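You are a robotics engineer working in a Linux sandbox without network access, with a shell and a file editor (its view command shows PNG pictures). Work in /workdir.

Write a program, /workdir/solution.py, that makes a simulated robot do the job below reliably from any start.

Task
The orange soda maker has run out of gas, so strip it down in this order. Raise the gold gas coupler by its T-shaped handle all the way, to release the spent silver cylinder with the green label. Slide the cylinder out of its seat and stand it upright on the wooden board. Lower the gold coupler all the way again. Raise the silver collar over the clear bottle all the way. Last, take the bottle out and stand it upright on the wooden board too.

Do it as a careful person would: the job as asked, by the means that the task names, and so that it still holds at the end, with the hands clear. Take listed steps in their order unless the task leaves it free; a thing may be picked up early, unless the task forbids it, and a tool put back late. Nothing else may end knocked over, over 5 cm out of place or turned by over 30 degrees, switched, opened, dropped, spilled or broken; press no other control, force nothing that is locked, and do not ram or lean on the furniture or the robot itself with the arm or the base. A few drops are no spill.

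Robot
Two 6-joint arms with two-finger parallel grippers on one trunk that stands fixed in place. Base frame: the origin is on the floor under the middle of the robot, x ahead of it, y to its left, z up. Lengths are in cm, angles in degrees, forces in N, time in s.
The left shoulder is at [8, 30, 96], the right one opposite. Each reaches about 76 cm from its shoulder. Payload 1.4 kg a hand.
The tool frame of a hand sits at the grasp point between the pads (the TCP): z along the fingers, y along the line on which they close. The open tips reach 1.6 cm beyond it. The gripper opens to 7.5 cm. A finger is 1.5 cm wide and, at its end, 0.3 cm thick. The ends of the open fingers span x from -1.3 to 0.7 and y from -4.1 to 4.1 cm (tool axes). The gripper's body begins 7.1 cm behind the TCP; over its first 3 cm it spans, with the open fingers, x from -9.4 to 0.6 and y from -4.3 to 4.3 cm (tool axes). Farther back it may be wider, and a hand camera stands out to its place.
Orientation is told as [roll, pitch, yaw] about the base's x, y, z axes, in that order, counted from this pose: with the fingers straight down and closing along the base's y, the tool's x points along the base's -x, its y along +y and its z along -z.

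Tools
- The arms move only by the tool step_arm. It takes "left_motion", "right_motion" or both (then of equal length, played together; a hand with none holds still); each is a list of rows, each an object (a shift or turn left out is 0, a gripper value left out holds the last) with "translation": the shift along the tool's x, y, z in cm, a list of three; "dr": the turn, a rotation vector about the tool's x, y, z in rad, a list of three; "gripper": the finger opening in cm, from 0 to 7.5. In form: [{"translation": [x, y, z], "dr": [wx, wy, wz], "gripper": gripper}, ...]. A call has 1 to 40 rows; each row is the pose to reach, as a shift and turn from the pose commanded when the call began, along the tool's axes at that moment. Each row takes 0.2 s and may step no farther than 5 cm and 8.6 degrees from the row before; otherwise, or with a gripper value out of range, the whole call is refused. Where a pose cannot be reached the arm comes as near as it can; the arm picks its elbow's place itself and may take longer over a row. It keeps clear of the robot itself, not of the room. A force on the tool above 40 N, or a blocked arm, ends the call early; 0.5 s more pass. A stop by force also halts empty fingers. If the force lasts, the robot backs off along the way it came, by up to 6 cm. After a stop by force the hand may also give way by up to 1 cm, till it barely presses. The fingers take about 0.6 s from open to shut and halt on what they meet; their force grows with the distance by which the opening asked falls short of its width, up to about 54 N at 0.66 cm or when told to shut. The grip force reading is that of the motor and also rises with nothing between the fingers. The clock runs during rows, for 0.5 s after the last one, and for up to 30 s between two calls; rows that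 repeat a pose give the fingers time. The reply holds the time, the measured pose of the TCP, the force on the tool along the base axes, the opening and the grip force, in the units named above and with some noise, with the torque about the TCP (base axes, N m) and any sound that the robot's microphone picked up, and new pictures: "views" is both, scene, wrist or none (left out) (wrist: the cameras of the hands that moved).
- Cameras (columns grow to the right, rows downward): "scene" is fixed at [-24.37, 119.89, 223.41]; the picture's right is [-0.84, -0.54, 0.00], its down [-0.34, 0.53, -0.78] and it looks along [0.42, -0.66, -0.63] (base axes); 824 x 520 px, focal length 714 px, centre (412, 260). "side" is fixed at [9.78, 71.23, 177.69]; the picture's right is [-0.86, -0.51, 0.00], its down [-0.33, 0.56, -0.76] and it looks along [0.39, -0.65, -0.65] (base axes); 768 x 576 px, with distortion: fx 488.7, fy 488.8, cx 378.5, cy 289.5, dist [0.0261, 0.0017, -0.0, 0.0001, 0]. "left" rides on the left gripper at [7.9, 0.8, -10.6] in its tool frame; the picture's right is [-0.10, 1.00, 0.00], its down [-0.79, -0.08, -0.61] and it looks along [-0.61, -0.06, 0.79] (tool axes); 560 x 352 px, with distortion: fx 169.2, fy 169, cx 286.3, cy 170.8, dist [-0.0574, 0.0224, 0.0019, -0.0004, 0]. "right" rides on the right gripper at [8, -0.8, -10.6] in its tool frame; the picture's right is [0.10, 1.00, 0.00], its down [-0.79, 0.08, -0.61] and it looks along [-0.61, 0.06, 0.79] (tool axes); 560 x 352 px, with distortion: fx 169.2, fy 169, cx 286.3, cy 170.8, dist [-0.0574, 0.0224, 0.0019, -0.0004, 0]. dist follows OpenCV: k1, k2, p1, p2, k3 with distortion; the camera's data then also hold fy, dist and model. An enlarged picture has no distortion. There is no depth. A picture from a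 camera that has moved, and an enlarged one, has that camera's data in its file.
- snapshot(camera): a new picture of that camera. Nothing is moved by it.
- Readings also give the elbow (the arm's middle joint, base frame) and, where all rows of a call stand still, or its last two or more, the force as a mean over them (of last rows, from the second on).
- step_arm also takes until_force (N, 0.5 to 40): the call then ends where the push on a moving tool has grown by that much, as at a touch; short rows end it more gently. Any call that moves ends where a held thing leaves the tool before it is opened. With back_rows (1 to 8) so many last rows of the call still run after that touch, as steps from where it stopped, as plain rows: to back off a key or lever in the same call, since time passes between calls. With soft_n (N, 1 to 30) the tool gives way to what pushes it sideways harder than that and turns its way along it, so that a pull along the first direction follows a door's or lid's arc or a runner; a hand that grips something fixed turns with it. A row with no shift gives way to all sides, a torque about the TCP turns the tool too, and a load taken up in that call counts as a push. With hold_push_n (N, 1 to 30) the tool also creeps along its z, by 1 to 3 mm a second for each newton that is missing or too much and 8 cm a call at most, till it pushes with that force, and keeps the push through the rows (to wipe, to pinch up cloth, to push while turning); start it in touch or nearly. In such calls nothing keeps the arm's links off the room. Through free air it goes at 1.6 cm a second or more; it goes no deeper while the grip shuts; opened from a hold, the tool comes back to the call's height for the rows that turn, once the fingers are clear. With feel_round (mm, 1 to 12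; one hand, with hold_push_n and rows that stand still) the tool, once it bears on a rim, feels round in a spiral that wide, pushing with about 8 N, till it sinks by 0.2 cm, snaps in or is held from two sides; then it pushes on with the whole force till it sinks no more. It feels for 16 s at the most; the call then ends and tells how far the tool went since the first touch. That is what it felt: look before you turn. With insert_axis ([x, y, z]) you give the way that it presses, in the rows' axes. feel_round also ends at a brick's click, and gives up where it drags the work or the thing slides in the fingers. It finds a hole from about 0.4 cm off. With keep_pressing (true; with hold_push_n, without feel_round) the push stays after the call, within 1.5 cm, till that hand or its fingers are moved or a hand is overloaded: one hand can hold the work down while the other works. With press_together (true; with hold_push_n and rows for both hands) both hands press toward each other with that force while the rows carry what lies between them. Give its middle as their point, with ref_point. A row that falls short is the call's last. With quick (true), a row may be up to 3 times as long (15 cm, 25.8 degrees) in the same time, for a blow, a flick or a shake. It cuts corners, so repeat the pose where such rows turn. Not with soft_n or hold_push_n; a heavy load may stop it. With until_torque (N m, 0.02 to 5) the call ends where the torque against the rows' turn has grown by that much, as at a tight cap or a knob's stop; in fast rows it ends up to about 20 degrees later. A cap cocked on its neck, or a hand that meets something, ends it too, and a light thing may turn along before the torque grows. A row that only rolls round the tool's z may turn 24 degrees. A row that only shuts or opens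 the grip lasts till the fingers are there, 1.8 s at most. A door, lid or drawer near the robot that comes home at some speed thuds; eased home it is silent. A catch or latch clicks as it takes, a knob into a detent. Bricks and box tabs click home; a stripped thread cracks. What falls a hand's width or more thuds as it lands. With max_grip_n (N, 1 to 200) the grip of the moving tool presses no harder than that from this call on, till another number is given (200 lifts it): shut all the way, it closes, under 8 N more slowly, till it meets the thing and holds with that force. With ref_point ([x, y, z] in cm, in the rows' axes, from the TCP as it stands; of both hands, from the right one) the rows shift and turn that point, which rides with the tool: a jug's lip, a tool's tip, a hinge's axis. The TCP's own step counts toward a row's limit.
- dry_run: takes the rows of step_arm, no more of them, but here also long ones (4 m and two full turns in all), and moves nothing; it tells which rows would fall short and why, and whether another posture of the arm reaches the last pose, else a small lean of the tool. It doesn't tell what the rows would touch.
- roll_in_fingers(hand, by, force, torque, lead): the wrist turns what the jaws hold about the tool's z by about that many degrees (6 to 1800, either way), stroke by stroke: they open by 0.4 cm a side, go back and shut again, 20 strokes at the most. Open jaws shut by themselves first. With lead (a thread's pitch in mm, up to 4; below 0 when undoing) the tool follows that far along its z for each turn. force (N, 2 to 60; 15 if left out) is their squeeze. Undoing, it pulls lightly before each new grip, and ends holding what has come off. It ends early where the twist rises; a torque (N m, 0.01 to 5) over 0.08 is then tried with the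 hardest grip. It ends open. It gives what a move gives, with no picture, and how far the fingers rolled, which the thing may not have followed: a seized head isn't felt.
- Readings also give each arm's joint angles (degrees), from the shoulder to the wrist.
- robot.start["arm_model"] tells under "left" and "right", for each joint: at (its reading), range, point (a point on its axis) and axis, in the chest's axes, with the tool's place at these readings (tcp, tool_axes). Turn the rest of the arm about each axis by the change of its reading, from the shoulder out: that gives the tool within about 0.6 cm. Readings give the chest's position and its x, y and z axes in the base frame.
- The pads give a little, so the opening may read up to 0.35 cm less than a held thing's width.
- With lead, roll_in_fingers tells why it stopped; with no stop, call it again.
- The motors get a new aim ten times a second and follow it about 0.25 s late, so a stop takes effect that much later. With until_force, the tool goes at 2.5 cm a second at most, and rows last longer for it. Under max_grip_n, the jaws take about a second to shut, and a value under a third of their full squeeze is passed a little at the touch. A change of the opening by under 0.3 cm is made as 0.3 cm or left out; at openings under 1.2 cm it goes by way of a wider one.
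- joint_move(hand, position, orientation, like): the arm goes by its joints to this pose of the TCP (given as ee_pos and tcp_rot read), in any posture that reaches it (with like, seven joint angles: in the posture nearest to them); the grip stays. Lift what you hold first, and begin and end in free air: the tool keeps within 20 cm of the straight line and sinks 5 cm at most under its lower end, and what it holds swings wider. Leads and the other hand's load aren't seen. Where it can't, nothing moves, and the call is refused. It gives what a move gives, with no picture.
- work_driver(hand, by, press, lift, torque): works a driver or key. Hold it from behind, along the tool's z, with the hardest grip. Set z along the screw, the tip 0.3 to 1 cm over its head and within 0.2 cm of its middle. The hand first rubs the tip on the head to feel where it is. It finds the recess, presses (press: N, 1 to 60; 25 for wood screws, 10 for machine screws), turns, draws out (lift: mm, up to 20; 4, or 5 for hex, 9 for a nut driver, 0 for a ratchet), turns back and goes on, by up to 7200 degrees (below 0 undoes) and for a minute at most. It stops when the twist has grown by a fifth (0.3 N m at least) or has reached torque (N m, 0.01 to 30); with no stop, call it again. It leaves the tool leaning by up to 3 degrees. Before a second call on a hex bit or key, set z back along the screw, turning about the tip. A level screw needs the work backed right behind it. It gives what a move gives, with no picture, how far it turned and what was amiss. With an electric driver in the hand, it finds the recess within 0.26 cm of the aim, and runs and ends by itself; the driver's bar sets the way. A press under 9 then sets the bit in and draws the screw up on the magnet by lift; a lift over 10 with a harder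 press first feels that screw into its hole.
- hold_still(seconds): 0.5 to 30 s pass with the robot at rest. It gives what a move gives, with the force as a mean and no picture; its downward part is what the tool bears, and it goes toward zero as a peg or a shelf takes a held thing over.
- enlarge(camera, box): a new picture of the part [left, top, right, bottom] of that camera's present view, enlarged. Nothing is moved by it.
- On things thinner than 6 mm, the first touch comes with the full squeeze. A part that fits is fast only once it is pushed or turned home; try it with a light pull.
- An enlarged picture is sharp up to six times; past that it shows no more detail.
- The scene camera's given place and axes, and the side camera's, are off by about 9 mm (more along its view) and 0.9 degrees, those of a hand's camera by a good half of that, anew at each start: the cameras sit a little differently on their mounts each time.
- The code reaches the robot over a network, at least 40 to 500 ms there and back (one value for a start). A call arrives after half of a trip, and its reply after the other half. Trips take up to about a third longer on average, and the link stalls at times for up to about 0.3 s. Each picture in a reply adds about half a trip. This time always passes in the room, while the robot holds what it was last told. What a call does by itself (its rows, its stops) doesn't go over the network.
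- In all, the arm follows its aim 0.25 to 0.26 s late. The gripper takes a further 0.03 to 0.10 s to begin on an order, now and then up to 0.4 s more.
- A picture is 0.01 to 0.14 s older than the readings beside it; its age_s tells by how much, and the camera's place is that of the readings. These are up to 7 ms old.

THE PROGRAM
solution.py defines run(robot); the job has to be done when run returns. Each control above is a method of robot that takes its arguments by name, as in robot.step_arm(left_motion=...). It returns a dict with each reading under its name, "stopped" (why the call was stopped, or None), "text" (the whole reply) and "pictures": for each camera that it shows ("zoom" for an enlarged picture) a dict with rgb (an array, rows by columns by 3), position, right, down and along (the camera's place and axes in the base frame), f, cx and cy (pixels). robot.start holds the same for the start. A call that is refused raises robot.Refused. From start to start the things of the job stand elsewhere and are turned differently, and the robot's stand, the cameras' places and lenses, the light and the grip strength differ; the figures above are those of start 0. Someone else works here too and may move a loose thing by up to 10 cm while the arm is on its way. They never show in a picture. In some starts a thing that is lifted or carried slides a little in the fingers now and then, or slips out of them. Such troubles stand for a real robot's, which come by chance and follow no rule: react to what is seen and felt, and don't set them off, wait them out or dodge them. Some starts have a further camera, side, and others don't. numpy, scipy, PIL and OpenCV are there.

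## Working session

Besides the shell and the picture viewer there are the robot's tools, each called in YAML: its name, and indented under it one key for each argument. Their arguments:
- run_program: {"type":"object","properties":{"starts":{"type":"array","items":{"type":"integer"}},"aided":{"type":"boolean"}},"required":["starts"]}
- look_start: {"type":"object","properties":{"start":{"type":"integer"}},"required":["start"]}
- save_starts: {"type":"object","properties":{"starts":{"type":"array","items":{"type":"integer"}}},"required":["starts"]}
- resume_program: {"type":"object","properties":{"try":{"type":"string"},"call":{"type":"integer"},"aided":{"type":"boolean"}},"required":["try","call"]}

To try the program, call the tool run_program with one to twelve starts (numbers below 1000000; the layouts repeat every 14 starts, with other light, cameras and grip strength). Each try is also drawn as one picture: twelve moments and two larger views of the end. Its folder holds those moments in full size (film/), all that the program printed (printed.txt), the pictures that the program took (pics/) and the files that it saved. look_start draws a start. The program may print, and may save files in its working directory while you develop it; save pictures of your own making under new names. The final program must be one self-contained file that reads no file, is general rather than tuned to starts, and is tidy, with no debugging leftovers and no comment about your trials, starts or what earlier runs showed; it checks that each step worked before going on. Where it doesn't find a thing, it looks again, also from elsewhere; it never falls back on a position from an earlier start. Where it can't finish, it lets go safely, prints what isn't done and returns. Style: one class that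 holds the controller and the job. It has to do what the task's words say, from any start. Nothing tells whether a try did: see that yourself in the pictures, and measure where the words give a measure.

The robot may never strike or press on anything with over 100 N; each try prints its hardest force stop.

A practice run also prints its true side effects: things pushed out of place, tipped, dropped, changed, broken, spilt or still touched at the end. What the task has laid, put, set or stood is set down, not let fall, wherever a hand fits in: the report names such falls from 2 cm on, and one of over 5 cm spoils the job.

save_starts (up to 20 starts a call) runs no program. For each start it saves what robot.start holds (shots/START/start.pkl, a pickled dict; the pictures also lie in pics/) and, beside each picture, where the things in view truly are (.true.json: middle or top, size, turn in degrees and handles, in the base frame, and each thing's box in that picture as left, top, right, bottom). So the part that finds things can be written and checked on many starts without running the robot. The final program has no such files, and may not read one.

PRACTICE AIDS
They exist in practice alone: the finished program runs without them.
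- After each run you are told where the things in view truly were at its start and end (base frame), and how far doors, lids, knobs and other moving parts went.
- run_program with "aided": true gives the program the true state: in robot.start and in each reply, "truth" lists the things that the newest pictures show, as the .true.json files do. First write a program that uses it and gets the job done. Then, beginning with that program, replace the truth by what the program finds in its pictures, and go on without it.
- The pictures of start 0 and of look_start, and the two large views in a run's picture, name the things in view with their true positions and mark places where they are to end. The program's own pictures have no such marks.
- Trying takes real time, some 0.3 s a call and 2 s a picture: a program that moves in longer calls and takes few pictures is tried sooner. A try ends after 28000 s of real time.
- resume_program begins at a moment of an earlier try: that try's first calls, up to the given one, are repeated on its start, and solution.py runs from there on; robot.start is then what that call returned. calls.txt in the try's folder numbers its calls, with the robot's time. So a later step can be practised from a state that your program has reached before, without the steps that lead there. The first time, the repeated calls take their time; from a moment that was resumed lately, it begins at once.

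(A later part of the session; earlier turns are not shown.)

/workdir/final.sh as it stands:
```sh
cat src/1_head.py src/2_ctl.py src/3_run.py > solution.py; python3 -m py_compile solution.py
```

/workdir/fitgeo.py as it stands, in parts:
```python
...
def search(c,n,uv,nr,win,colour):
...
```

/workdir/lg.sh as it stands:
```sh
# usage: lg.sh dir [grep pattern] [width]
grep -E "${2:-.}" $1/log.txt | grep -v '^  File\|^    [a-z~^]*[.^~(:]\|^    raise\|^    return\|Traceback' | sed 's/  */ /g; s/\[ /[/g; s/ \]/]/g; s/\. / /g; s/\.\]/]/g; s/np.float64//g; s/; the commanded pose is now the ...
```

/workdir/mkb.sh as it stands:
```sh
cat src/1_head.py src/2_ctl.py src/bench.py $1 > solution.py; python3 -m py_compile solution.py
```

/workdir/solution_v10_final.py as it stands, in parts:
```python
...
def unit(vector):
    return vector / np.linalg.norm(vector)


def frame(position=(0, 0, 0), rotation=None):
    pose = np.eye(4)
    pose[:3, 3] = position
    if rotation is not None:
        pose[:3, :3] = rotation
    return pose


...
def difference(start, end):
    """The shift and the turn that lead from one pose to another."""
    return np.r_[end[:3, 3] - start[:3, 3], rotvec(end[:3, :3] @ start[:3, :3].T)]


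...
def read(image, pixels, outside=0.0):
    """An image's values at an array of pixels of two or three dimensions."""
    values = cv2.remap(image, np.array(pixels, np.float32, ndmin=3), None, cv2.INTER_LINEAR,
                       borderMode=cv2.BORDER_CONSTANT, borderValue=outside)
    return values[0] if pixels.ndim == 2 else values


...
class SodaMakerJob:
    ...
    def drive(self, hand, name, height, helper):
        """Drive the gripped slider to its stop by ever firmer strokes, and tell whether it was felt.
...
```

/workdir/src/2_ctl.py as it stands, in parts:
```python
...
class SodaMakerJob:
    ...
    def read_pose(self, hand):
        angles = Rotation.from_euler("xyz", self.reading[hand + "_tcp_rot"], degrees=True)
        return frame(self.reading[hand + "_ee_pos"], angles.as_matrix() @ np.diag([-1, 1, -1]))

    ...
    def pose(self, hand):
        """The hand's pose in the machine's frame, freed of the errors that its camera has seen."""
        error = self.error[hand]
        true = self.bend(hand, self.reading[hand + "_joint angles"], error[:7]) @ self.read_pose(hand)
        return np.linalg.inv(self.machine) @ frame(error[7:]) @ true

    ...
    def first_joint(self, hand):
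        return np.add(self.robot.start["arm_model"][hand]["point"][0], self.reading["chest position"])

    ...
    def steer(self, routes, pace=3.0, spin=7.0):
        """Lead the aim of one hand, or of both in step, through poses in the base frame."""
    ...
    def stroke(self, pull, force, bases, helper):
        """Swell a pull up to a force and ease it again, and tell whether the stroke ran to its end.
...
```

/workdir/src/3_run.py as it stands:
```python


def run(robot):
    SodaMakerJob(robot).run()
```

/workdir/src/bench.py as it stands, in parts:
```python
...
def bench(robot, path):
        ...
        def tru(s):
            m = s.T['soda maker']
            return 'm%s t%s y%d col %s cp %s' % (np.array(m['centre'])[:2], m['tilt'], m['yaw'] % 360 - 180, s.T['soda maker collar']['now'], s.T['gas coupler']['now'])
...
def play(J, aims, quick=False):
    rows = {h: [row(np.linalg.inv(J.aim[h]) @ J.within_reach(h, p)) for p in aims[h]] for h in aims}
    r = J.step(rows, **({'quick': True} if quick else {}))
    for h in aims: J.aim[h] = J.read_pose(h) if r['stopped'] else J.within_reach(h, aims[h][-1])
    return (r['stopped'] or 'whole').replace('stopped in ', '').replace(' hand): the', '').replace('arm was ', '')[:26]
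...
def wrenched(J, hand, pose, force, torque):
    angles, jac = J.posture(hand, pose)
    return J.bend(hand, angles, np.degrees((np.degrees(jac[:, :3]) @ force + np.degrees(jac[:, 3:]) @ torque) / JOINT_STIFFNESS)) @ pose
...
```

resume_program:
  try: "061_start2010"
  call: 209
  aided: true

```text
start 2010: the program ran to its end; ended at 556 s after 47 calls; force stops 1, the hardest at 40 N; side effects: soda maker is still touched; picture: runs/067_start2010/film.png
truly, at the start (base frame, cm): gas coupler middle [60.7, -22.5, 121.3], slid to -0.0 (shut 0.0, open 5.2); gas cylinder middle [63.0, -22.5, 106.2], turned 180.0 degrees; wooden board middle [60.6, 20.7, 92.1], turned -90.0 degrees; soda maker collar middle [63.0, -6.6, 116.6], slid to 4.5 (shut 0.0, open 4.5); soda bottle middle [63.0, -7.8, 103.8], turned 180.0 degrees; milk jug middle [65.3, 47.1, 96.0], turned -80.0 degrees; dish cloth middle [58.2, -58.2, 91.1], its own corners [[48.8, -48.4, 91.1], [48.3, -67.1, 91.1], [67.1, -67.7, 91.1], [67.6, -49.1, 91.1]], 100% lying open; cutlery drawer middle [70.7, 18.0, 77.1], slid to 0.0 (shut 0.0, open 41.0); soda maker middle [63.0, -14.0, 109.5], turned 180.0 degrees; candle drawer middle [70.4, -47.0, 76.9], slid to 0.0 (shut 0.0, open 41.0); ice drawer middle [73.0, -48.0, 95.5], slid to 0.0 (shut 0.0, open 14.0); ice button middle [67.5, -42.0, 113.0], slid to -0.0 (shut 0.0, open 0.2); wrapping drawer middle [70.7, 18.0, 61.2], slid to 0.0 (shut 0.0, open 41.0)
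truly, at the end (base frame, cm): gas coupler middle [60.4, -24.7, 121.3], slid to -0.0 (shut 0.0, open 5.2); gas cylinder middle [66.1, 23.5, 106.8], turned -169.0 degrees; wooden board middle [60.6, 20.7, 92.1], turned -90.0 degrees; soda maker collar middle [66.4, -9.7, 117.0], slid to 4.13 (shut 0.0, open 4.5); soda bottle middle [66.3, -11.0, 103.8], turned 166.0 degrees; soda maker middle [64.7, -17.0, 109.5], turned 166.0 degrees; fizz button middle [65.9, -12.1, 128.3], slid to -0.0 (shut 0.0, open 0.2); old filter cartridge middle [84.1, -13.3, 116.9], turned -92.0 degrees; water filter middle [84.6, -13.3, 106.0], turned -92.0 degrees; ice button middle [67.5, -42.0, 113.0], slid to -0.0 (shut 0.0, open 0.2); new filter cartridge middle [89.0, -0.5, 96.7], turned -90.0 degrees; water jug middle [90.6, 6.2, 98.5], turned -70.0 degrees; ice drawer middle [73.0, -48.0, 95.5], slid to 0.0 (shut 0.0, open 14.0); ice maker middle [84.0, -48.0, 104.5], turned -90.0 degrees; candle drawer middle [70.4, -47.0, 76.9], slid to 0.0 (shut 0.0, open 41.0); cutlery drawer middle [70.7, 18.0, 77.1], slid to 0.0 (shut 0.0, open 41.0)
truly, parts that move: gas coupler slides from 0 (shut) to 52 (open) mm: -0 at the start, -0 to -0 on the way, -0 at the end; soda maker collar slides from 0 (shut) to 45 (open) mm: 45 at the start, 32.7 to 45 on the way, 41.3 at the end; cutlery drawer slides from 0 (shut) to 410 (open) mm: 0 at the start, 0 to 0 on the way, 0 at the end; candle drawer slides from 0 (shut) to 410 (open) mm: 0 at the start, 0 to 0 on the way, 0 at the end; ice drawer slides from 0 (shut) to 140 (open) mm: 0 at the start, 0 to 0 on the way, 0 at the end; ice button slides from 0 (shut) to 2 (open) mm: -0 at the start, -0 to -0 on the way, -0 at the end; wrapping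 drawer slides from 0 (shut) to 410 (open) mm: 0 at the start, 0 to 0 on the way, 0 at the end; fizz button slides from 0 (shut) to 2 (open) mm: -0 at the start, -0 to -0 on the way, -0 at the end
m[ 64.8 -12.9] t0 y-6 col 3.29 cp -0.0
down 14:ok -0.01 t0 | 16:ok -0.01 t0 | 18:ok -0.02 t0 | 20:ok -0.03 t0 | 22:ok -0.04 t0 | 24:ok -0.05 t0 | 26:ok -0.25 t0 | 28:row 9  -0.70 t0 m[ 64.9 -13.3] t0 y-7 col 3.99 cp -0.0
touch [ 0.9 12.1 25.7] [-0.2 12.2 25.2] [23.9, 53.9, 0.0, 64.3, -58.4, 64.3, -78.9] sag 0.9583539455420436
up35 14:ok 0.00 t4 | 16:ok -0.01 t4 | 18:ok -0.01 t3 | 20:ok -0.02 t2 | 22:ok -0.02 t0 | 24:ok -0.03 t1 | 26:ok -0.03 t1 | 28:ok -0.04 t0 | 30:ok -0.05 t0 m[ 65.  -16.2] t0 y-12 col 4.09 cp -0.0
up35 18:ok 0.00 t0 | 20:ok -0.01 t0 | 22:ok -0.01 t0 | 24:ok -0.02 t0 | 26:ok -0.03 t0 | 28:ok -0.03 t0 | 30:ok -0.04 t0 m[ 64.7 -17. ] t0 y-13 col 4.13 cp -0.0
```

```bash
cd /workdir && cat >> src/bench.py <<'EOF'

def trial3(J, F, s, H, M=0, pry=0, rad=0.0, quick=False, hold=3, n=2, sense=1, lead=0, tag=''):
    height = lambda: 4.5 - J.T['soda maker collar']['now']
    if not hasattr(J, 'base0'):
        J.base0 = {h: J.read_pose(h) for h in J.SIDE}; J.h0 = height(); J.m00 = np.array(J.T['soda maker']['centre'])[:2]
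        lever = J.pose('left')[:3, 3] - [-2.5, -2.5, 0]; J.pull = J.machine[:3, :3] @ (lever / lever[2])
    radial = unit((J.base0['left'][:3, 3] - J.first_joint('left')) * [1, 1, 0])
    d = J.pull * [s, s, 1] + rad * radial
    W = {'left': (sense * F * d, pry * np.cross(Z, radial)), 'right': (-H * d, -M * J.machine[:3, 0])}
    c0, out = height(), []
    bases = lambda: dict(J.base0, left=frame((height() - J.h0) * Z) @ J.base0['left'])
    for _ in range(n):
        base = bases(); J.steer({h: [base[h]] for h in base})
        legs = [difference(base[h], wrenched(J, h, base[h], *W[h])) for h in W]
        k = 1 + int(max(max(np.linalg.norm(x[:3]) / 4.6, np.degrees(np.linalg.norm(x[3:])) / 8.0) for x in legs) / (3 if quick else 1))
        up = np.arange(1, k + 1) / k; sh = [*up, *[1] * hold, *up[::-1][1:], 0]
        S = {'left': [0] * max(lead, 0) + sh + [0] * max(-lead, 0), 'right': [0] * max(-lead, 0) + sh + [0] * max(lead, 0)}
        why = play(J, {h: [wrenched(J, h, base[h], a * W[h][0], a * W[h][1]) for a in S[h]] for h in W}, quick)
        why = 'ok' if why == 'whole' else re.sub(r'row (\d+) \((.)\w+ (.).*', r'\1\2\3', why)
        out.append('%s %.2f t%s' % (why, height() - c0, J.T['soda maker']['tilt']))
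        if height() > 4.4 or (sense < 0 and height() < 0.3): break
    base = bases(); J.steer({h: [base[h]] for h in base})
    if sense > 0: print('F%d s%.1f H%d M%d p%d r%.1f %s l%d k%d lag %.0f %.0f|' % (F, s, H, M, pry, rad, 'Q' * quick, lead, k, *[np.linalg.norm(x[:3]) for x in legs]), ' | '.join(out), '| dm', np.array(J.T['soda maker']['centre'])[:2] - J.m00, J.tru()[14:-8], 'w%.2f' % J.reading['left_grip_width'])
def lower3(J):
    if J.T['soda maker collar']['now'] < 3.0: trial3(J, 30, 0.3, 3, n=5, sense=-1)
EOF
cat > e1.py <<'EOF'
def run(robot):
    J, args = bench(robot, '/workdir/runs/061_start2010/state146.pkl')
    for a in [dict(F=30, s=1, H=28), dict(F=32, s=1, H=28, pry=150), dict(F=32, s=1, H=28, pry=150, M=150), dict(F=34, s=.7, H=30, pry=250, M=200),
              dict(F=30, s=1, H=28, rad=-.3, M=100), dict(F=30, s=1, H=28, rad=.3, M=100), dict(F=30, s=1, H=30, M=150), dict(F=30, s=1, H=30, M=150, lead=-2), dict(F=30, s=1, H=30, M=150, lead=2),
              dict(F=33, s=.8, H=32, M=150, quick=True), dict(F=35, s=.7, H=34, M=200, pry=150, quick=True), dict(F=30, s=1, H=28)]:
        trial3(J, **a); lower3(J)
EOF
sh mkb.sh e1.py
```

```text
(no output)
```

resume_program:
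  try: "061_start2010"
  call: 146
  aided: true

```text
start 2010: the program ran to its end; ended at 369 s after 60 calls; force stops 10, the hardest at 40 N; side effects: soda maker is still touched; soda collar is still touched; picture: runs/068_start2010/film.png
truly, at the start (base frame, cm): gas coupler middle [60.7, -22.5, 121.3], slid to -0.0 (shut 0.0, open 5.2); gas cylinder middle [63.0, -22.5, 106.2], turned 180.0 degrees; wooden board middle [60.6, 20.7, 92.1], turned -90.0 degrees; soda maker collar middle [63.0, -6.6, 116.6], slid to 4.5 (shut 0.0, open 4.5); soda bottle middle [63.0, -7.8, 103.8], turned 180.0 degrees; milk jug middle [65.3, 47.1, 96.0], turned -80.0 degrees; dish cloth middle [58.2, -58.2, 91.1], its own corners [[48.8, -48.4, 91.1], [48.3, -67.1, 91.1], [67.1, -67.7, 91.1], [67.6, -49.1, 91.1]], 100% lying open; cutlery drawer middle [70.7, 18.0, 77.1], slid to 0.0 (shut 0.0, open 41.0); soda maker middle [63.0, -14.0, 109.5], turned 180.0 degrees; candle drawer middle [70.4, -47.0, 76.9], slid to 0.0 (shut 0.0, open 41.0); ice drawer middle [73.0, -48.0, 95.5], slid to 0.0 (shut 0.0, open 14.0); ice button middle [67.5, -42.0, 113.0], slid to -0.0 (shut 0.0, open 0.2); wrapping drawer middle [70.7, 18.0, 61.2], slid to 0.0 (shut 0.0, open 41.0)
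truly, at the end (base frame, cm): gas coupler middle [61.7, -22.0, 121.4], slid to -0.0 (shut 0.0, open 5.2); gas cylinder middle [66.1, 23.5, 106.8], turned -169.0 degrees; wooden board middle [60.6, 20.7, 92.1], turned -90.0 degrees; soda maker collar middle [66.4, -6.6, 116.9], slid to 4.32 (shut 0.0, open 4.5); soda bottle middle [65.6, -7.5, 104.0], turned 173.0 degrees; soda maker middle [65.1, -13.9, 109.6], turned 171.0 degrees; fizz button middle [66.2, -9.0, 128.4], slid to -0.0 (shut 0.0, open 0.2); old filter cartridge middle [83.4, -13.1, 116.9], turned -91.0 degrees; water filter middle [83.9, -13.2, 106.0], turned -91.0 degrees; ice button middle [67.5, -42.0, 113.0], slid to -0.0 (shut 0.0, open 0.2); new filter cartridge middle [89.0, -0.5, 96.7], turned -90.0 degrees; water jug middle [90.6, 6.2, 98.5], turned -70.0 degrees; ice drawer middle [73.0, -48.0, 95.5], slid to 0.0 (shut 0.0, open 14.0); ice maker middle [84.0, -48.0, 104.5], turned -90.0 degrees; candle drawer middle [70.4, -47.0, 76.9], slid to 0.0 (shut 0.0, open 41.0); cutlery drawer middle [70.7, 18.0, 77.1], slid to 0.0 (shut 0.0, open 41.0)
truly, parts that move: gas coupler slides from 0 (shut) to 52 (open) mm: -0 at the start, -0 to -0 on the way, -0 at the end; soda maker collar slides from 0 (shut) to 45 (open) mm: 45 at the start, 43.2 to 45 on the way, 43.2 at the end; cutlery drawer slides from 0 (shut) to 410 (open) mm: 0 at the start, 0 to 0 on the way, 0 at the end; candle drawer slides from 0 (shut) to 410 (open) mm: 0 at the start, 0 to 0 on the way, 0 at the end; ice drawer slides from 0 (shut) to 140 (open) mm: 0 at the start, 0 to 0 on the way, 0 at the end; ice button slides from 0 (shut) to 2 (open) mm: -0 at the start, -0 to -0 on the way, -0 at the end; wrapping drawer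 slides from 0 (shut) to 410 (open) mm: 0 at the start, 0 to 0 on the way, 0 at the end; fizz button slides from 0 (shut) to 2 (open) mm: -0 at the start, -0 to -0 on the way, -0 at the end
F30 s1.0 H28 M0 p0 r0.0  l0 k8 lag 33 23| 9lb 0.02 t1 | 9lb 0.03 t1 | dm [0.4 0.4]  t1 y-9 col 4.43 w1.16
F32 s1.0 H28 M0 p150 r0.0  l0 k8 lag 33 23| 8lf 0.00 t0 | 9lb 0.01 t0 | dm [0.5 0.5]  t1 y-8 col 4.42 w1.16
F32 s1.0 H28 M150 p150 r0.0  l0 k8 lag 33 24| 9lb 0.00 t0 | 9lb 0.01 t0 | dm [1.  0.5]  t2 y-8 col 4.41 w1.16
F34 s0.7 H30 M200 p250 r0.0  l0 k7 lag 31 25| 8lb 0.01 t0 | 8lb 0.01 t0 | dm [0.8 0.8]  t1 y-8 col 4.4 w1.16
F30 s1.0 H28 M100 p0 r-0.3  l0 k8 lag 34 25| 9lb 0.01 t1 | 7lf 0.01 t0 | dm [0.5 0.7]  t1 y-8 col 4.39 w1.16
F30 s1.0 H28 M100 p0 r0.3  l0 k8 lag 32 23| 9lb 0.01 t1 | 9lb 0.01 t1 | dm [0.5 0.4]  t0 y-8 col 4.38 w1.16
F30 s1.0 H30 M150 p0 r0.0  l0 k8 lag 33 26| 8lf 0.01 t0 | 8lf 0.01 t0 | dm [0.9 0.5]  t1 y-8 col 4.37 w1.16
F30 s1.0 H30 M150 p0 r0.0  l-2 k8 lag 33 25| 9lb 0.01 t1 | 9lf 0.01 t0 | dm [0.6 0.4]  t1 y-8 col 4.35 w1.16
F30 s1.0 H30 M150 p0 r0.0  l2 k8 lag 33 26| 10lf 0.00 t0 | 10lf 0.00 t0 | dm [0.7 0.5]  t1 y-9 col 4.35 w1.16
F33 s0.8 H32 M150 p0 r0.0 Q l0 k3 lag 35 26| 4lf 0.01 t0 | 4lf 0.01 t1 | dm [1.2 0.4]  t2 y-9 col 4.34 w1.16
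F35 s0.7 H34 M200 p150 r0.0 Q l0 k3 lag 34 27| 4lf 0.00 t0 | 5lb 0.01 t0 | dm [1.  0.6]  t1 y-8 col 4.33 w1.16
F30 s1.0 H28 M0 p0 r0.0  l0 k8 lag 33 23| 8lb 0.00 t1 | 9lb 0.01 t1 | dm [0.8 0.2]  t1 y-9 col 4.32 w1.16
```

```bash
cd /workdir && cat > e1.py <<'EOF'
def real(J, forces, fresh=False):
    height = lambda: 4.5 - J.T['soda maker collar']['now']
    out = []
    for F in forces:
        c0 = height()
        whole = J.stroke(J.pull, F, dict(J.base0, left=frame((height() - J.h0) * Z) @ J.base0['left']), 'right')
        why = 'ok' if whole else re.sub(r'stopped in row (\d+) \((.)\w+ hand\): the (.).*', r'\1\2\3', J.last['stopped'])
        out.append('%g:%s %.2f%s' % (F, why, height() - c0, np.array(J.T['soda maker']['centre'])[:2] - J.m00))
        if fresh: J.steer({h: [p] for h, p in dict(J.base0, left=frame((height() - J.h0) * Z) @ J.base0['left']).items()})
    print('real', 'fresh' * fresh, ' | '.join(out).replace('  ', ' '), J.tru()[14:-8])
def run(robot):
    J, args = bench(robot, '/workdir/runs/061_start2010/state146.pkl')
    trial3(J, 10, 1, 10, n=1)
    real(J, [24, 24, 24, 24]); lower3(J)
    real(J, [24, 24, 24, 24], True); lower3(J)
    real(J, [22, 22.5, 23, 23.5]); lower3(J)
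    real(J, [25, 26, 27, 27]); lower3(J)
    for F in (22, 23, 24, 25.5, 27):
        trial3(J, F, 1, F + 1, hold=6); lower3(J)
EOF
sh mkb.sh e1.py
```

```text
(no output)
```

resume_program:
  try: "061_start2010"
  call: 146
  aided: true

```text
start 2010: the program ran to its end; ended at 380 s after 48 calls; force stops 2, the hardest at 40 N; side effects: soda maker is still touched; soda collar is still touched; picture: runs/069_start2010/film.png
truly, at the start (base frame, cm): gas coupler middle [60.7, -22.5, 121.3], slid to -0.0 (shut 0.0, open 5.2); gas cylinder middle [63.0, -22.5, 106.2], turned 180.0 degrees; wooden board middle [60.6, 20.7, 92.1], turned -90.0 degrees; soda maker collar middle [63.0, -6.6, 116.6], slid to 4.5 (shut 0.0, open 4.5); soda bottle middle [63.0, -7.8, 103.8], turned 180.0 degrees; milk jug middle [65.3, 47.1, 96.0], turned -80.0 degrees; dish cloth middle [58.2, -58.2, 91.1], its own corners [[48.8, -48.4, 91.1], [48.3, -67.1, 91.1], [67.1, -67.7, 91.1], [67.6, -49.1, 91.1]], 100% lying open; cutlery drawer middle [70.7, 18.0, 77.1], slid to 0.0 (shut 0.0, open 41.0); soda maker middle [63.0, -14.0, 109.5], turned 180.0 degrees; candle drawer middle [70.4, -47.0, 76.9], slid to 0.0 (shut 0.0, open 41.0); ice drawer middle [73.0, -48.0, 95.5], slid to 0.0 (shut 0.0, open 14.0); ice button middle [67.5, -42.0, 113.0], slid to -0.0 (shut 0.0, open 0.2); wrapping drawer middle [70.7, 18.0, 61.2], slid to 0.0 (shut 0.0, open 41.0)
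truly, at the end (base frame, cm): gas coupler middle [61.7, -21.7, 121.4], slid to -0.0 (shut 0.0, open 5.2); gas cylinder middle [66.1, 23.5, 106.8], turned -169.0 degrees; wooden board middle [60.6, 20.7, 92.1], turned -90.0 degrees; soda maker collar middle [66.3, -6.2, 118.2], slid to 3.06 (shut 0.0, open 4.5); soda bottle middle [65.9, -7.5, 104.0], turned 171.0 degrees; soda maker middle [65.0, -13.6, 109.6], turned 172.0 degrees; fizz button middle [66.1, -8.7, 128.4], slid to -0.0 (shut 0.0, open 0.2); old filter cartridge middle [83.1, -13.0, 116.9], turned -90.0 degrees; water filter middle [83.6, -13.0, 106.0], turned -90.0 degrees; ice button middle [67.5, -42.0, 113.0], slid to -0.0 (shut 0.0, open 0.2); new filter cartridge middle [89.0, -0.5, 96.7], turned -90.0 degrees; water jug middle [90.6, 6.2, 98.5], turned -70.0 degrees; ice drawer middle [73.0, -48.0, 95.5], slid to 0.0 (shut 0.0, open 14.0); ice maker middle [84.0, -48.0, 104.5], turned -90.0 degrees; candle drawer middle [70.4, -47.0, 76.9], slid to 0.0 (shut 0.0, open 41.0); cutlery drawer middle [70.7, 18.0, 77.1], slid to 0.0 (shut 0.0, open 41.0)
truly, parts that move: gas coupler slides from 0 (shut) to 52 (open) mm: -0 at the start, -0 to -0 on the way, -0 at the end; soda maker collar slides from 0 (shut) to 45 (open) mm: 45 at the start, 30.6 to 45 on the way, 30.6 at the end; cutlery drawer slides from 0 (shut) to 410 (open) mm: 0 at the start, 0 to 0 on the way, 0 at the end; candle drawer slides from 0 (shut) to 410 (open) mm: 0 at the start, 0 to 0 on the way, 0 at the end; ice drawer slides from 0 (shut) to 140 (open) mm: 0 at the start, 0 to 0 on the way, 0 at the end; ice button slides from 0 (shut) to 2 (open) mm: -0 at the start, -0 to -0 on the way, -0 at the end; wrapping drawer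 slides from 0 (shut) to 410 (open) mm: 0 at the start, 0 to 0 on the way, 0 at the end; fizz button slides from 0 (shut) to 2 (open) mm: -0 at the start, -0 to -0 on the way, -0 at the end
F10 s1.0 H10 M0 p0 r0.0  l0 k3 lag 11 9| ok 0.00 t0 | dm [0. 0.]  t0 y-9 col 4.46 w1.16
real  24:11la 0.34[-0.1 0.7] | 24:11la 0.33[-0.2 1. ] | 24:13la 0.02[-0.1 1. ] | 24:11la 0.00[-0.2 1.3]  t1 y-7 col 3.77
real fresh 24:12la 0.07[-0.2 1.3] | 24:11la 0.00[-0.1 1.4] | 24:11la 0.09[-0.1 1. ] | 24:11la 0.11[0. 1.]  t2 y-8 col 3.49
real  22:11la 0.01[0.1 0.7] | 22.5:11la 0.00[-0.2 1. ] | 23:ok 0.31[0.4 1. ] | 23.5:10la 0.01[0.1 1. ]  t1 y-7 col 3.16
real  25:11la 0.01[-0.3 1.3] | 26:11la 0.01[0.1 1.6] | 27:10la 0.01[-0.2 1.7] | 27:10la 0.01[-0.1 1.8]  t1 y-5 col 3.12
F22 s1.0 H23 M0 p0 r0.0  l0 k6 lag 24 19| ok 0.01 t2 | ok 0.02 t2 | dm [1.  0.4]  t2 y-9 col 3.1 w1.16
F23 s1.0 H24 M0 p0 r0.0  l0 k6 lag 26 20| 9lb 0.00 t1 | 9lb 0.01 t1 | dm [0.6 0.8]  t1 y-8 col 3.09 w1.16
F24 s1.0 H25 M0 p0 r0.0  l0 k6 lag 27 21| 8lb 0.01 t0 | 8lb 0.01 t1 | dm [0.7 0.8]  t1 y-8 col 3.08 w1.16
F25 s1.0 H26 M0 p0 r0.0  l0 k7 lag 28 22| 8lf 0.01 t0 | 9lb 0.01 t0 | dm [0.6 0.5]  t1 y-8 col 3.07 w1.16
F27 s1.0 H28 M0 p0 r0.0  l0 k7 lag 30 23| 8lf 0.01 t1 | 9lb 0.01 t1 | dm [0.7 0.5]  t1 y-8 col 3.06 w1.16
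```

```bash
cd /workdir && cat >> src/bench.py <<'EOF'

def trial4(J, tag, keys, s=1.0, rad=0.0, pry=0, n=2):
    """keys: (rows, F, H, M) way-points."""
    height = lambda: 4.5 - J.T['soda maker collar']['now']
    radial = unit((J.base0['left'][:3, 3] - J.first_joint('left')) * [1, 1, 0])
    d = J.pull * [s, s, 1] + rad * radial
    bases = lambda: dict(J.base0, left=frame((height() - J.h0) * Z) @ J.base0['left'])
    seq, last = [], np.zeros(3)
    for k, *v in keys:
        seq += [last + (np.array(v) - last) * i / k for i in range(1, k + 1)]; last = np.array(v, float)
    top = max(x[0] for x in seq); out = []
    for _ in range(n):
        base = bases(); J.steer({h: [base[h]] for h in base}); c0 = height()
        aims = {'left': [wrenched(J, 'left', base['left'], F * d, F / top * pry * np.cross(Z, radial)) for F, H, M in seq],
                'right': [wrenched(J, 'right', base['right'], -H * Z - min(F, H + 99) * d * [1, 1, 0], -M * J.machine[:3, 0]) for F, H, M in seq]}
        lags = [max(np.linalg.norm((a - base[h])[:3, 3]) for a in aims[h]) for h in aims]
        try: why = play(J, aims)
        except J.robot.Refused as e: print(tag, 'refused', str(e)[:80]); return
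        why = 'ok' if why == 'whole' else re.sub(r'row (\d+) \((.)\w+ (.).*', r'\1\2\3', why)
        out.append('%s %.2f t%s' % (why, height() - c0, J.T['soda maker']['tilt']))
    base = bases(); J.steer({h: [base[h]] for h in base})
    print(tag, 'lag %.0f %.0f|' % tuple(lags), ' | '.join(out), '| dm', np.array(J.T['soda maker']['centre'])[:2] - J.m00, J.tru()[14:-8])
    lower3(J)
EOF
cat > e1.py <<'EOF'
def run(robot):
    J, args = bench(robot, '/workdir/runs/061_start2010/state146.pkl')
    trial3(J, 10, 1, 10, n=1)
    plain = lambda F, H, M=0, hold=10: [(7, F, H, M), (hold, F, H, M), (7, 0, 0, 0), (1, 0, 0, 0)]
    rock = lambda F, lo, hi, M: [(7, F, lo, 0), (2, F, lo, 0), (4, F, hi, M), (3, F, hi, M), (4, F, lo, 0), (1, F, lo, 0), (4, F, hi, M), (3, F, hi, M), (7, 0, 0, 0), (1, 0, 0, 0)]
    trial4(J, 'plain22', plain(22, 24))
    trial4(J, 'plain24 s.5 M150', plain(24, 28, 150), s=.5)
    trial4(J, 'plain25 s.5 M150 rad.5', plain(25, 28, 150), s=.5, rad=.5)
    trial4(J, 'plain24 s.5 M150 rad-.4', plain(23.5, 28, 150), s=.5, rad=-.4)
    trial4(J, 'plain27 s.5 M150 pry150', plain(26.5, 29, 180), s=.5, pry=150)
    trial4(J, 'rock22 18-28', rock(22, 18, 28, 150))
    trial4(J, 'rock23 16-30', rock(23, 16, 30, 200), s=.8)
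    trial4(J, 'rock24 20-30', rock(24, 20, 30, 250), s=.5)
    trial4(J, 'rock20 14-28', rock(20, 14, 28, 200))
EOF
sh mkb.sh e1.py
```

```text
(no output)
```

resume_program:
  try: "061_start2010"
  call: 146
  aided: true

```text
start 2010: the program ran to its end; ended at 382 s after 48 calls; force stops 0; side effects: soda maker is still touched; soda collar is still touched; picture: runs/070_start2010/film.png
truly, at the start (base frame, cm): gas coupler middle [60.7, -22.5, 121.3], slid to -0.0 (shut 0.0, open 5.2); gas cylinder middle [63.0, -22.5, 106.2], turned 180.0 degrees; wooden board middle [60.6, 20.7, 92.1], turned -90.0 degrees; soda maker collar middle [63.0, -6.6, 116.6], slid to 4.5 (shut 0.0, open 4.5); soda bottle middle [63.0, -7.8, 103.8], turned 180.0 degrees; milk jug middle [65.3, 47.1, 96.0], turned -80.0 degrees; dish cloth middle [58.2, -58.2, 91.1], its own corners [[48.8, -48.4, 91.1], [48.3, -67.1, 91.1], [67.1, -67.7, 91.1], [67.6, -49.1, 91.1]], 100% lying open; cutlery drawer middle [70.7, 18.0, 77.1], slid to 0.0 (shut 0.0, open 41.0); soda maker middle [63.0, -14.0, 109.5], turned 180.0 degrees; candle drawer middle [70.4, -47.0, 76.9], slid to 0.0 (shut 0.0, open 41.0); ice drawer middle [73.0, -48.0, 95.5], slid to 0.0 (shut 0.0, open 14.0); ice button middle [67.5, -42.0, 113.0], slid to -0.0 (shut 0.0, open 0.2); wrapping drawer middle [70.7, 18.0, 61.2], slid to 0.0 (shut 0.0, open 41.0)
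truly, at the end (base frame, cm): gas coupler middle [61.4, -21.4, 121.3], slid to -0.0 (shut 0.0, open 5.2); gas cylinder middle [66.1, 23.5, 106.8], turned -169.0 degrees; wooden board middle [60.6, 20.7, 92.1], turned -90.0 degrees; soda maker collar middle [65.9, -5.9, 116.9], slid to 4.29 (shut 0.0, open 4.5); soda bottle middle [65.6, -7.2, 103.9], turned 172.0 degrees; soda maker middle [64.8, -13.3, 109.6], turned 172.0 degrees; fizz button middle [65.7, -8.4, 128.3], slid to -0.0 (shut 0.0, open 0.2); old filter cartridge middle [83.0, -13.0, 116.9], turned -90.0 degrees; water filter middle [83.5, -13.0, 106.0], turned -90.0 degrees; ice button middle [67.5, -42.0, 113.0], slid to -0.0 (shut 0.0, open 0.2); new filter cartridge middle [89.0, -0.5, 96.7], turned -90.0 degrees; water jug middle [90.6, 6.2, 98.5], turned -70.0 degrees; ice drawer middle [73.0, -48.0, 95.5], slid to 0.0 (shut 0.0, open 14.0); ice maker middle [84.0, -48.0, 104.5], turned -90.0 degrees; candle drawer middle [70.4, -47.0, 76.9], slid to 0.0 (shut 0.0, open 41.0); cutlery drawer middle [70.7, 18.0, 77.1], slid to 0.0 (shut 0.0, open 41.0)
truly, parts that move: gas coupler slides from 0 (shut) to 52 (open) mm: -0 at the start, -0 to -0 on the way, -0 at the end; soda maker collar slides from 0 (shut) to 45 (open) mm: 45 at the start, 42.9 to 45 on the way, 42.9 at the end; cutlery drawer slides from 0 (shut) to 410 (open) mm: 0 at the start, 0 to 0 on the way, 0 at the end; candle drawer slides from 0 (shut) to 410 (open) mm: 0 at the start, 0 to 0 on the way, 0 at the end; ice drawer slides from 0 (shut) to 140 (open) mm: 0 at the start, 0 to 0 on the way, 0 at the end; ice button slides from 0 (shut) to 2 (open) mm: -0 at the start, -0 to -0 on the way, -0 at the end; wrapping drawer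 slides from 0 (shut) to 410 (open) mm: 0 at the start, 0 to 0 on the way, 0 at the end; fizz button slides from 0 (shut) to 2 (open) mm: -0 at the start, -0 to -0 on the way, -0 at the end
F10 s1.0 H10 M0 p0 r0.0  l0 k3 lag 11 9| ok 0.00 t0 | dm [0. 0.]  t0 y-9 col 4.46 w1.16
plain22 lag 24 20| ok 0.01 t0 | ok 0.02 t0 | dm [0.2 0.3]  t0 y-9 col 4.43
plain24 s.5 M150 lag 25 22| 10lb 0.00 t0 | 9lb 0.00 t0 | dm [0.3 0.7]  t1 y-9 col 4.42
plain25 s.5 M150 rad.5 lag 24 22| ok 0.02 t0 | ok 0.01 t1 | dm [0.5 0.7]  t1 y-9 col 4.39
plain24 s.5 M150 rad-.4 lag 26 23| 9lb 0.01 t0 | 9lb 0.00 t0 | dm [0.5 0.7]  t1 y-9 col 4.38
plain27 s.5 M150 pry150 lag 24 23| 9lb 0.01 t0 | 9lb 0.00 t0 | dm [0.4 0.6]  t1 y-9 col 4.37
rock22 18-28 lag 24 23| 10lb 0.01 t0 | 11lb 0.01 t0 | dm [0.5 0.8]  t1 y-8 col 4.35
rock23 16-30 lag 25 24| 10lb 0.00 t0 | 10lb 0.01 t0 | dm [0.5 0.7]  t1 y-8 col 4.34
rock24 20-30 lag 25 24| 9lb 0.00 t0 | 9lb 0.01 t0 | dm [0.5 0.8]  t1 y-8 col 4.33
rock20 14-28 lag 22 23| ok 0.02 t1 | ok 0.02 t1 | dm [0.5 0.8]  t1 y-8 col 4.29
```

```bash
cd /workdir && sh final.sh && cmp solution.py solution_v10_final.py && cat > t42.py <<'EOF'
import glob,re,numpy as np
seen={}
for d in sorted(glob.glob('runs/0[3-6]*')):
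    try: L=open(d+'/log.txt').read().split('\n')
    except: continue
    st=int(d.split('start')[1]); cur=None; eff={}; pos=[]; jumps=[]
    for l in L:
        if l.startswith('>> drive'): cur=(l.split()[3],float(l.split()[4])>0)
        m=re.search(r"done drive.*\} \{'coupler': ([\d.]+), 'collar': ([\d.]+)\}",l.replace('np.float64',''))
        if m and cur[1]: eff.setdefault(cur[0],[]).append(float(m[1 if cur[0]=='coupler' else 2]))
        m=re.search(r'\| m\[(.*?)\]',l)
        if m:
            p=np.array([float(v) for v in m[1].split()])
            if pos and np.linalg.norm(p-pos[-1])>2.5: jumps.append((l.split()[0],(p-pos[-1]).round(1).tolist()))
            pos.append(p)
    if 'collar' in eff: seen[st]=(eff,pos[0],pos[-1]-pos[0],jumps)
print(len(seen))
print('collar',sorted(int(v[0]['collar'][0]) for v in seen.values()))
print('coupler',sorted(int(v[0]['coupler'][0]) for v in seen.values() if 'coupler' in v[0]))
print('moved',sorted(round(float(np.linalg.norm(v[2])),1) for v in seen.values()))
for k,v in seen.items():
    if v[3] or v[0]['collar'][0]>=24 or len(v[0]['collar'])>1: print(k,v[0],v[1],v[2].round(1),v[3])
EOF
python3 t42.py
```

```text
49
collar [12, 12, 15, 15, 15, 15, 15, 15, 18, 18, 18, 18, 18, 18, 18, 18, 18, 21, 21, 21, 21, 21, 21, 21, 21, 21, 21, 21, 21, 24, 24, 24, 24, 24, 24, 24, 24, 27, 27, 27, 27, 27, 27, 30, 30, 30, 33, 33, 36]
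coupler [18, 18, 18, 18, 18, 18, 18, 21, 21, 21, 21, 21, 21, 21, 21, 21, 21, 21, 21, 21, 21, 21, 21, 21, 24, 24, 24, 24, 24, 24, 24, 24, 24, 24, 24, 24, 24, 27, 27, 27, 27, 27, 27, 27, 27, 30, 30, 30, 36]
moved [0.0, 0.1, 0.2, 0.3, 0.3, 0.3, 0.3, 0.3, 0.4, 0.4, 0.4, 0.4, 0.4, 0.6, 0.6, 0.6, 0.7, 0.7, 0.7, 0.7, 0.8, 0.8, 0.8, 0.8, 0.8, 0.8, 0.8, 0.9, 0.9, 0.9, 0.9, 1.0, 1.0, 1.1, 1.1, 1.3, 1.3, 1.4, 1.4, 1.5, 1.5, 1.6, 1.6, 1.6, 1.8, 1.9, 2.0, 3.0, 4.9]
36 {'coupler': [27.0], 'collar': [24.0]} [ 63. -14.] [-0.8  1.2] []
45 {'coupler': [24.0], 'collar': [24.0]} [63. -9.] [0.6 0.6] []
46 {'coupler': [21.0], 'collar': [27.0]} [68. -4.] [-0.2  0.8] []
48 {'coupler': [21.0], 'collar': [27.0]} [63. -9.] [0.  1.3] []
54 {'coupler': [24.0], 'collar': [27.0]} [63. -9.] [0.2 1. ] []
53 {'coupler': [24.0], 'collar': [30.0]} [63. -4.] [0.1 1.9] []
57 {'coupler': [27.0], 'collar': [30.0]} [58. -9.] [0.6 0. ] []
62 {'coupler': [21.0], 'collar': [24.0]} [63. -9.] [0.3 0.6] []
0 {'coupler': [21.0], 'collar': [24.0]} [63. -4.] [0.3 1. ] []
38 {'coupler': [24.0], 'collar': [24.0]} [68. -4.] [-0.6 -0.3] []
66 {'coupler': [21.0], 'collar': [36.0]} [68. -4.] [0.5 1.2] []
67 {'coupler': [21.0], 'collar': [24.0]} [63. -4.] [0.8 0.3] []
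31 {'coupler': [18.0], 'collar': [27.0]} [63. -9.] [0.5 1.5] []
32 {'coupler': [21.0], 'collar': [33.0]} [68. -4.] [0.1 1.6] []
106 {'coupler': [24.0], 'collar': [30.0]} [ 63. -14.] [0.5 1.4] []
116 {'coupler': [21.0], 'collar': [24.0]} [68. -4.] [-0.8  1.8] []
117 {'coupler': [21.0], 'collar': [27.0]} [63. -4.] [0.5 1.5] []
121 {'coupler': [21.0], 'collar': [24.0]} [53. -9.] [0.2 0.2] []
1026 {'coupler': [24.0], 'collar': [33.0, 33.0]} [68. -4.] [-0.8  2.9] []
2010 {'coupler': [21.0], 'collar': [27.0, 36.0, 36.0]} [ 63. -14.] [1.5 4.7] []
```

```bash
cd /workdir && cat > t43.py <<'EOF'
import glob,re,numpy as np
rows=[]; ends=[]
for d in sorted(glob.glob('runs/0[4-6]*')):
    try: L=open(d+'/log.txt').read().replace('np.float64','').split('\n')
    except: continue
    name=None; first=None
    for i,l in enumerate(L):
        if l.startswith('>> find_slider'): name=l.split()[2]
        if l.startswith('>> drive'):
            w=l.split(); cur=(w[2],w[3],float(w[4])); i0=i
        m=re.match(r'\s+seen (\S+) .* cp (\S+) col (\S+)',l)
        if m:
            true=float(m[2]) if name=='coupler' else 4.5-float(m[3]); rows.append((name,round(true,2),round(float(m[1])-true,2),d[5:]))
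        if 'done drive' in l and cur[2]>0:
            h='r' if cur[0]=='left' else 'l'
            def z(lines,c): return [(float(re.search(r'\[(.*?)\]',x)[1].split()[2]),x) for x in lines if re.match(r'\d+ \d+s %s '%c,x)]
            hz0=z(L[:i0],h)[-1][0]; hz1=z(L[i0:i],h)[-1][0]
            lz0,x0=z(L[:i0],cur[0][0])[-1]; lz1,x1=z(L[i0:i],cur[0][0])[-2]
            tv=lambda x:(lambda m: float(m[1]) if cur[1]=='coupler' else 4.5-float(m[2]))(re.search(r'cp (\S+) col (\S+)',x))
            ends.append((cur[1],lz1-lz0-(tv(x1)-tv(x0)),hz1-hz0,cur[2]-tv(l),'True' in l,d[5:]))
for n in ('coupler','collar'):
    for lo,hi in((-1,.3),(.3,4.2),(4.2,6)):
        e=np.array([r[2] for r in rows if r[0]==n and lo<r[1]<=hi])
        if len(e): print(n,lo,hi,len(e),'mean %.2f sd %.2f'%(e.mean(),e.std()),np.sort(e)[:4],np.sort(e)[-4:])
    E=np.array([e[1:4] for e in ends if e[0]==n]); print(n,'over-estimate',np.percentile(E[:,0],[0,10,50,90,100]).round(2),'helper rise',np.percentile(E[:,1],[0,10,50,90,100]).round(2),'left',np.sort(E[:,2])[-8:].round(2))
    A=np.c_[E[:,1],np.ones(len(E))]; k=np.linalg.lstsq(A,E[:,0],rcond=None)[0]; print('  fit',k.round(2),'resid',np.percentile(E[:,0]-A@k,[0,10,50,90,100]).round(2))
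EOF
python3 t43.py
```

```text
Traceback (most recent call last):
  File "/workdir/t43.py", line 17, in <module>
    hz0=z(L[:i0],h)[-1][0]; hz1=z(L[i0:i],h)[-1][0]
        ~~~~~~~~~~~^^^^
IndexError: list index out of range
```

```bash
cd /workdir && sed -i "s/if 'done drive' in l and cur\[2\]>0:/if 'done drive' in l and cur[2]>0 and any(re.match(r'\\\\d+ \\\\d+s r ',x) for x in L[:i0]) and any(re.match(r'\\\\d+ \\\\d+s l ',x) for x in L[:i0]):/" t43.py && python3 t43.py
```

```text
coupler -1 0.3 41 mean 0.41 sd 0.25 [-0.21 -0.16 -0.14 -0.04] [0.73 0.75 0.84 1.06]
coupler 4.2 6 39 mean 0.18 sd 0.12 [-0.09 -0.07 -0.06  0.  ] [0.37 0.37 0.39 0.39]
coupler over-estimate [0.  0.  0.1 0.3 0.4] helper rise [-0.3 -0.1  0.   0.1  0.1] left [0. 0. 0. 0. 0. 0. 0. 0.]
  fit [-0.17  0.14] resid [-0.16 -0.14 -0.04  0.16  0.28]
collar 0.3 4.2 16 mean -0.36 sd 0.10 [-0.53 -0.49 -0.46 -0.45] [-0.29 -0.28 -0.27 -0.09]
collar 4.2 6 37 mean -0.20 sd 0.13 [-0.37 -0.36 -0.34 -0.33] [0.03 0.05 0.06 0.07]
collar over-estimate [0.   0.03 0.33 0.74 1.1 ] helper rise [-0.2 -0.1  0.1  0.2  0.4] left [0.   0.36 1.   1.05 1.2  2.68 3.03 3.31]
  fit [1.14 0.27] resid [-0.47 -0.32 -0.04  0.32  0.53]
```

```bash
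cd /workdir && cat >> t43.py <<'EOF'
print([(e[5],round(e[3],2),e[4]) for e in ends if e[3]>0.1])
print([r for r in rows if r[0]=='collar' and 3<r[1]<4.45])
EOF
python3 t43.py | tail -2; sh lg.sh runs/061_start1026 'done drive|seen|setback|>> drive' 170
```

```text
[('040_start66', 0.36, True), ('060_start1026', 3.03, False), ('060_start1026', 1.05, True), ('060_start2010', 2.68, False), ('061_start1026', 1.2, True), ('061_start2010', 3.31, False), ('061_start2010', 1.0, True)]
[('collar', 4.15, -0.27, '040_start66'), ('collar', 4.43, -0.37, '046_start36'), ('collar', 3.46, -0.28, '060_start1026'), ('collar', 3.45, -0.09, '060_start1026'), ('collar', 3.44, -0.33, '060_start1026'), ('collar', 3.33, -0.29, '061_start1026'), ('collar', 3.31, -0.35, '061_start1026'), ('collar', 3.3, -0.4, '061_start1026'), ('collar', 3.52, -0.34, '061_start2010'), ('collar', 3.5, -0.37, '061_start2010'), ('collar', 3.5, -0.36, '061_start2010')]
>> drive right coupler 5.2 left @31
 done drive True {'coupler': (5.42), 'collar': 0.0} {'coupler': 24.0, 'collar': 6.0} | m[67.3 -5.6]t1 y-5 cp 5.2 col 4.5 cyl[0 -8.5 1.6]t1 bot[-0.1 6.2 1.6]t1
 seen 5.56 | m[67.1 -5.6]t0 y-4 cp 5.2 col 4.5 cyl[-0 -8.5 1.6]t0 bot[0.2 6.4 1.5]t0
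>> drive right coupler 0.0 @119
 done drive True {'coupler': (-0.03), 'collar': 0.0} {'coupler': 24.0, 'collar': 6.0} | m[67.5 -5.2]t0 y-4 cp -0.0 col 4.5 cyl[0.1 39.4 2.2]t0 bot[0.1 6.4 1.5]t0
 seen 0.38 | m[67.5 -5.2]t0 y-4 cp -0.0 col 4.5 cyl[0.1 39.4 2.2]t0 bot[0.1 6.4 1.5]t0
>> drive left collar 4.5 right @159
 done drive True {'coupler': 0.0, 'collar': (3.74)} {'coupler': 24.0, 'collar': 33.0} | m[67.7 -3.3]t1 y-2 cp -0.0 col 1.2 cyl[1.3 37.5 2]t0 bot[-0.4 6.2 1.6]t1
 seen 3.04 | m[67.4 -3.3]t0 y-2 cp -0.0 col 1.17 cyl[1.6 37.5 2.2]t0 bot[-0.3 6.3 1.5]t0
!! setback in move_slider the collar stopped short
 seen 2.96 | m[67.4 -3.2]t0 y-2 cp -0.0 col 1.19 cyl[1.6 37.4 2.2]t0 bot[-0.3 6.2 1.5]t0
 seen 2.90 | m[67.4 -3.2]t0 y-2 cp -0.0 col 1.2 cyl[1.6 37.4 2.2]t0 bot[-0.3 6.2 1.5]t0
>> drive left collar 4.5 right @223
 done drive True {'coupler': 0.0, 'collar': (5.32)} {'coupler': 24.0, 'collar': 33.0} | m[67.4 -1.2]t2 y3 cp -0.0 col -0.0 cyl[4.7 35.1 1.6]t0 bot[-0.5 6.2 1.7]t2
 seen 4.32 | m[67.2 -1.1]t0 y2 cp -0.0 col 0.0 cyl[4.3 35.1 2.2]t0 bot[-0.5 6 1.5]t0
```

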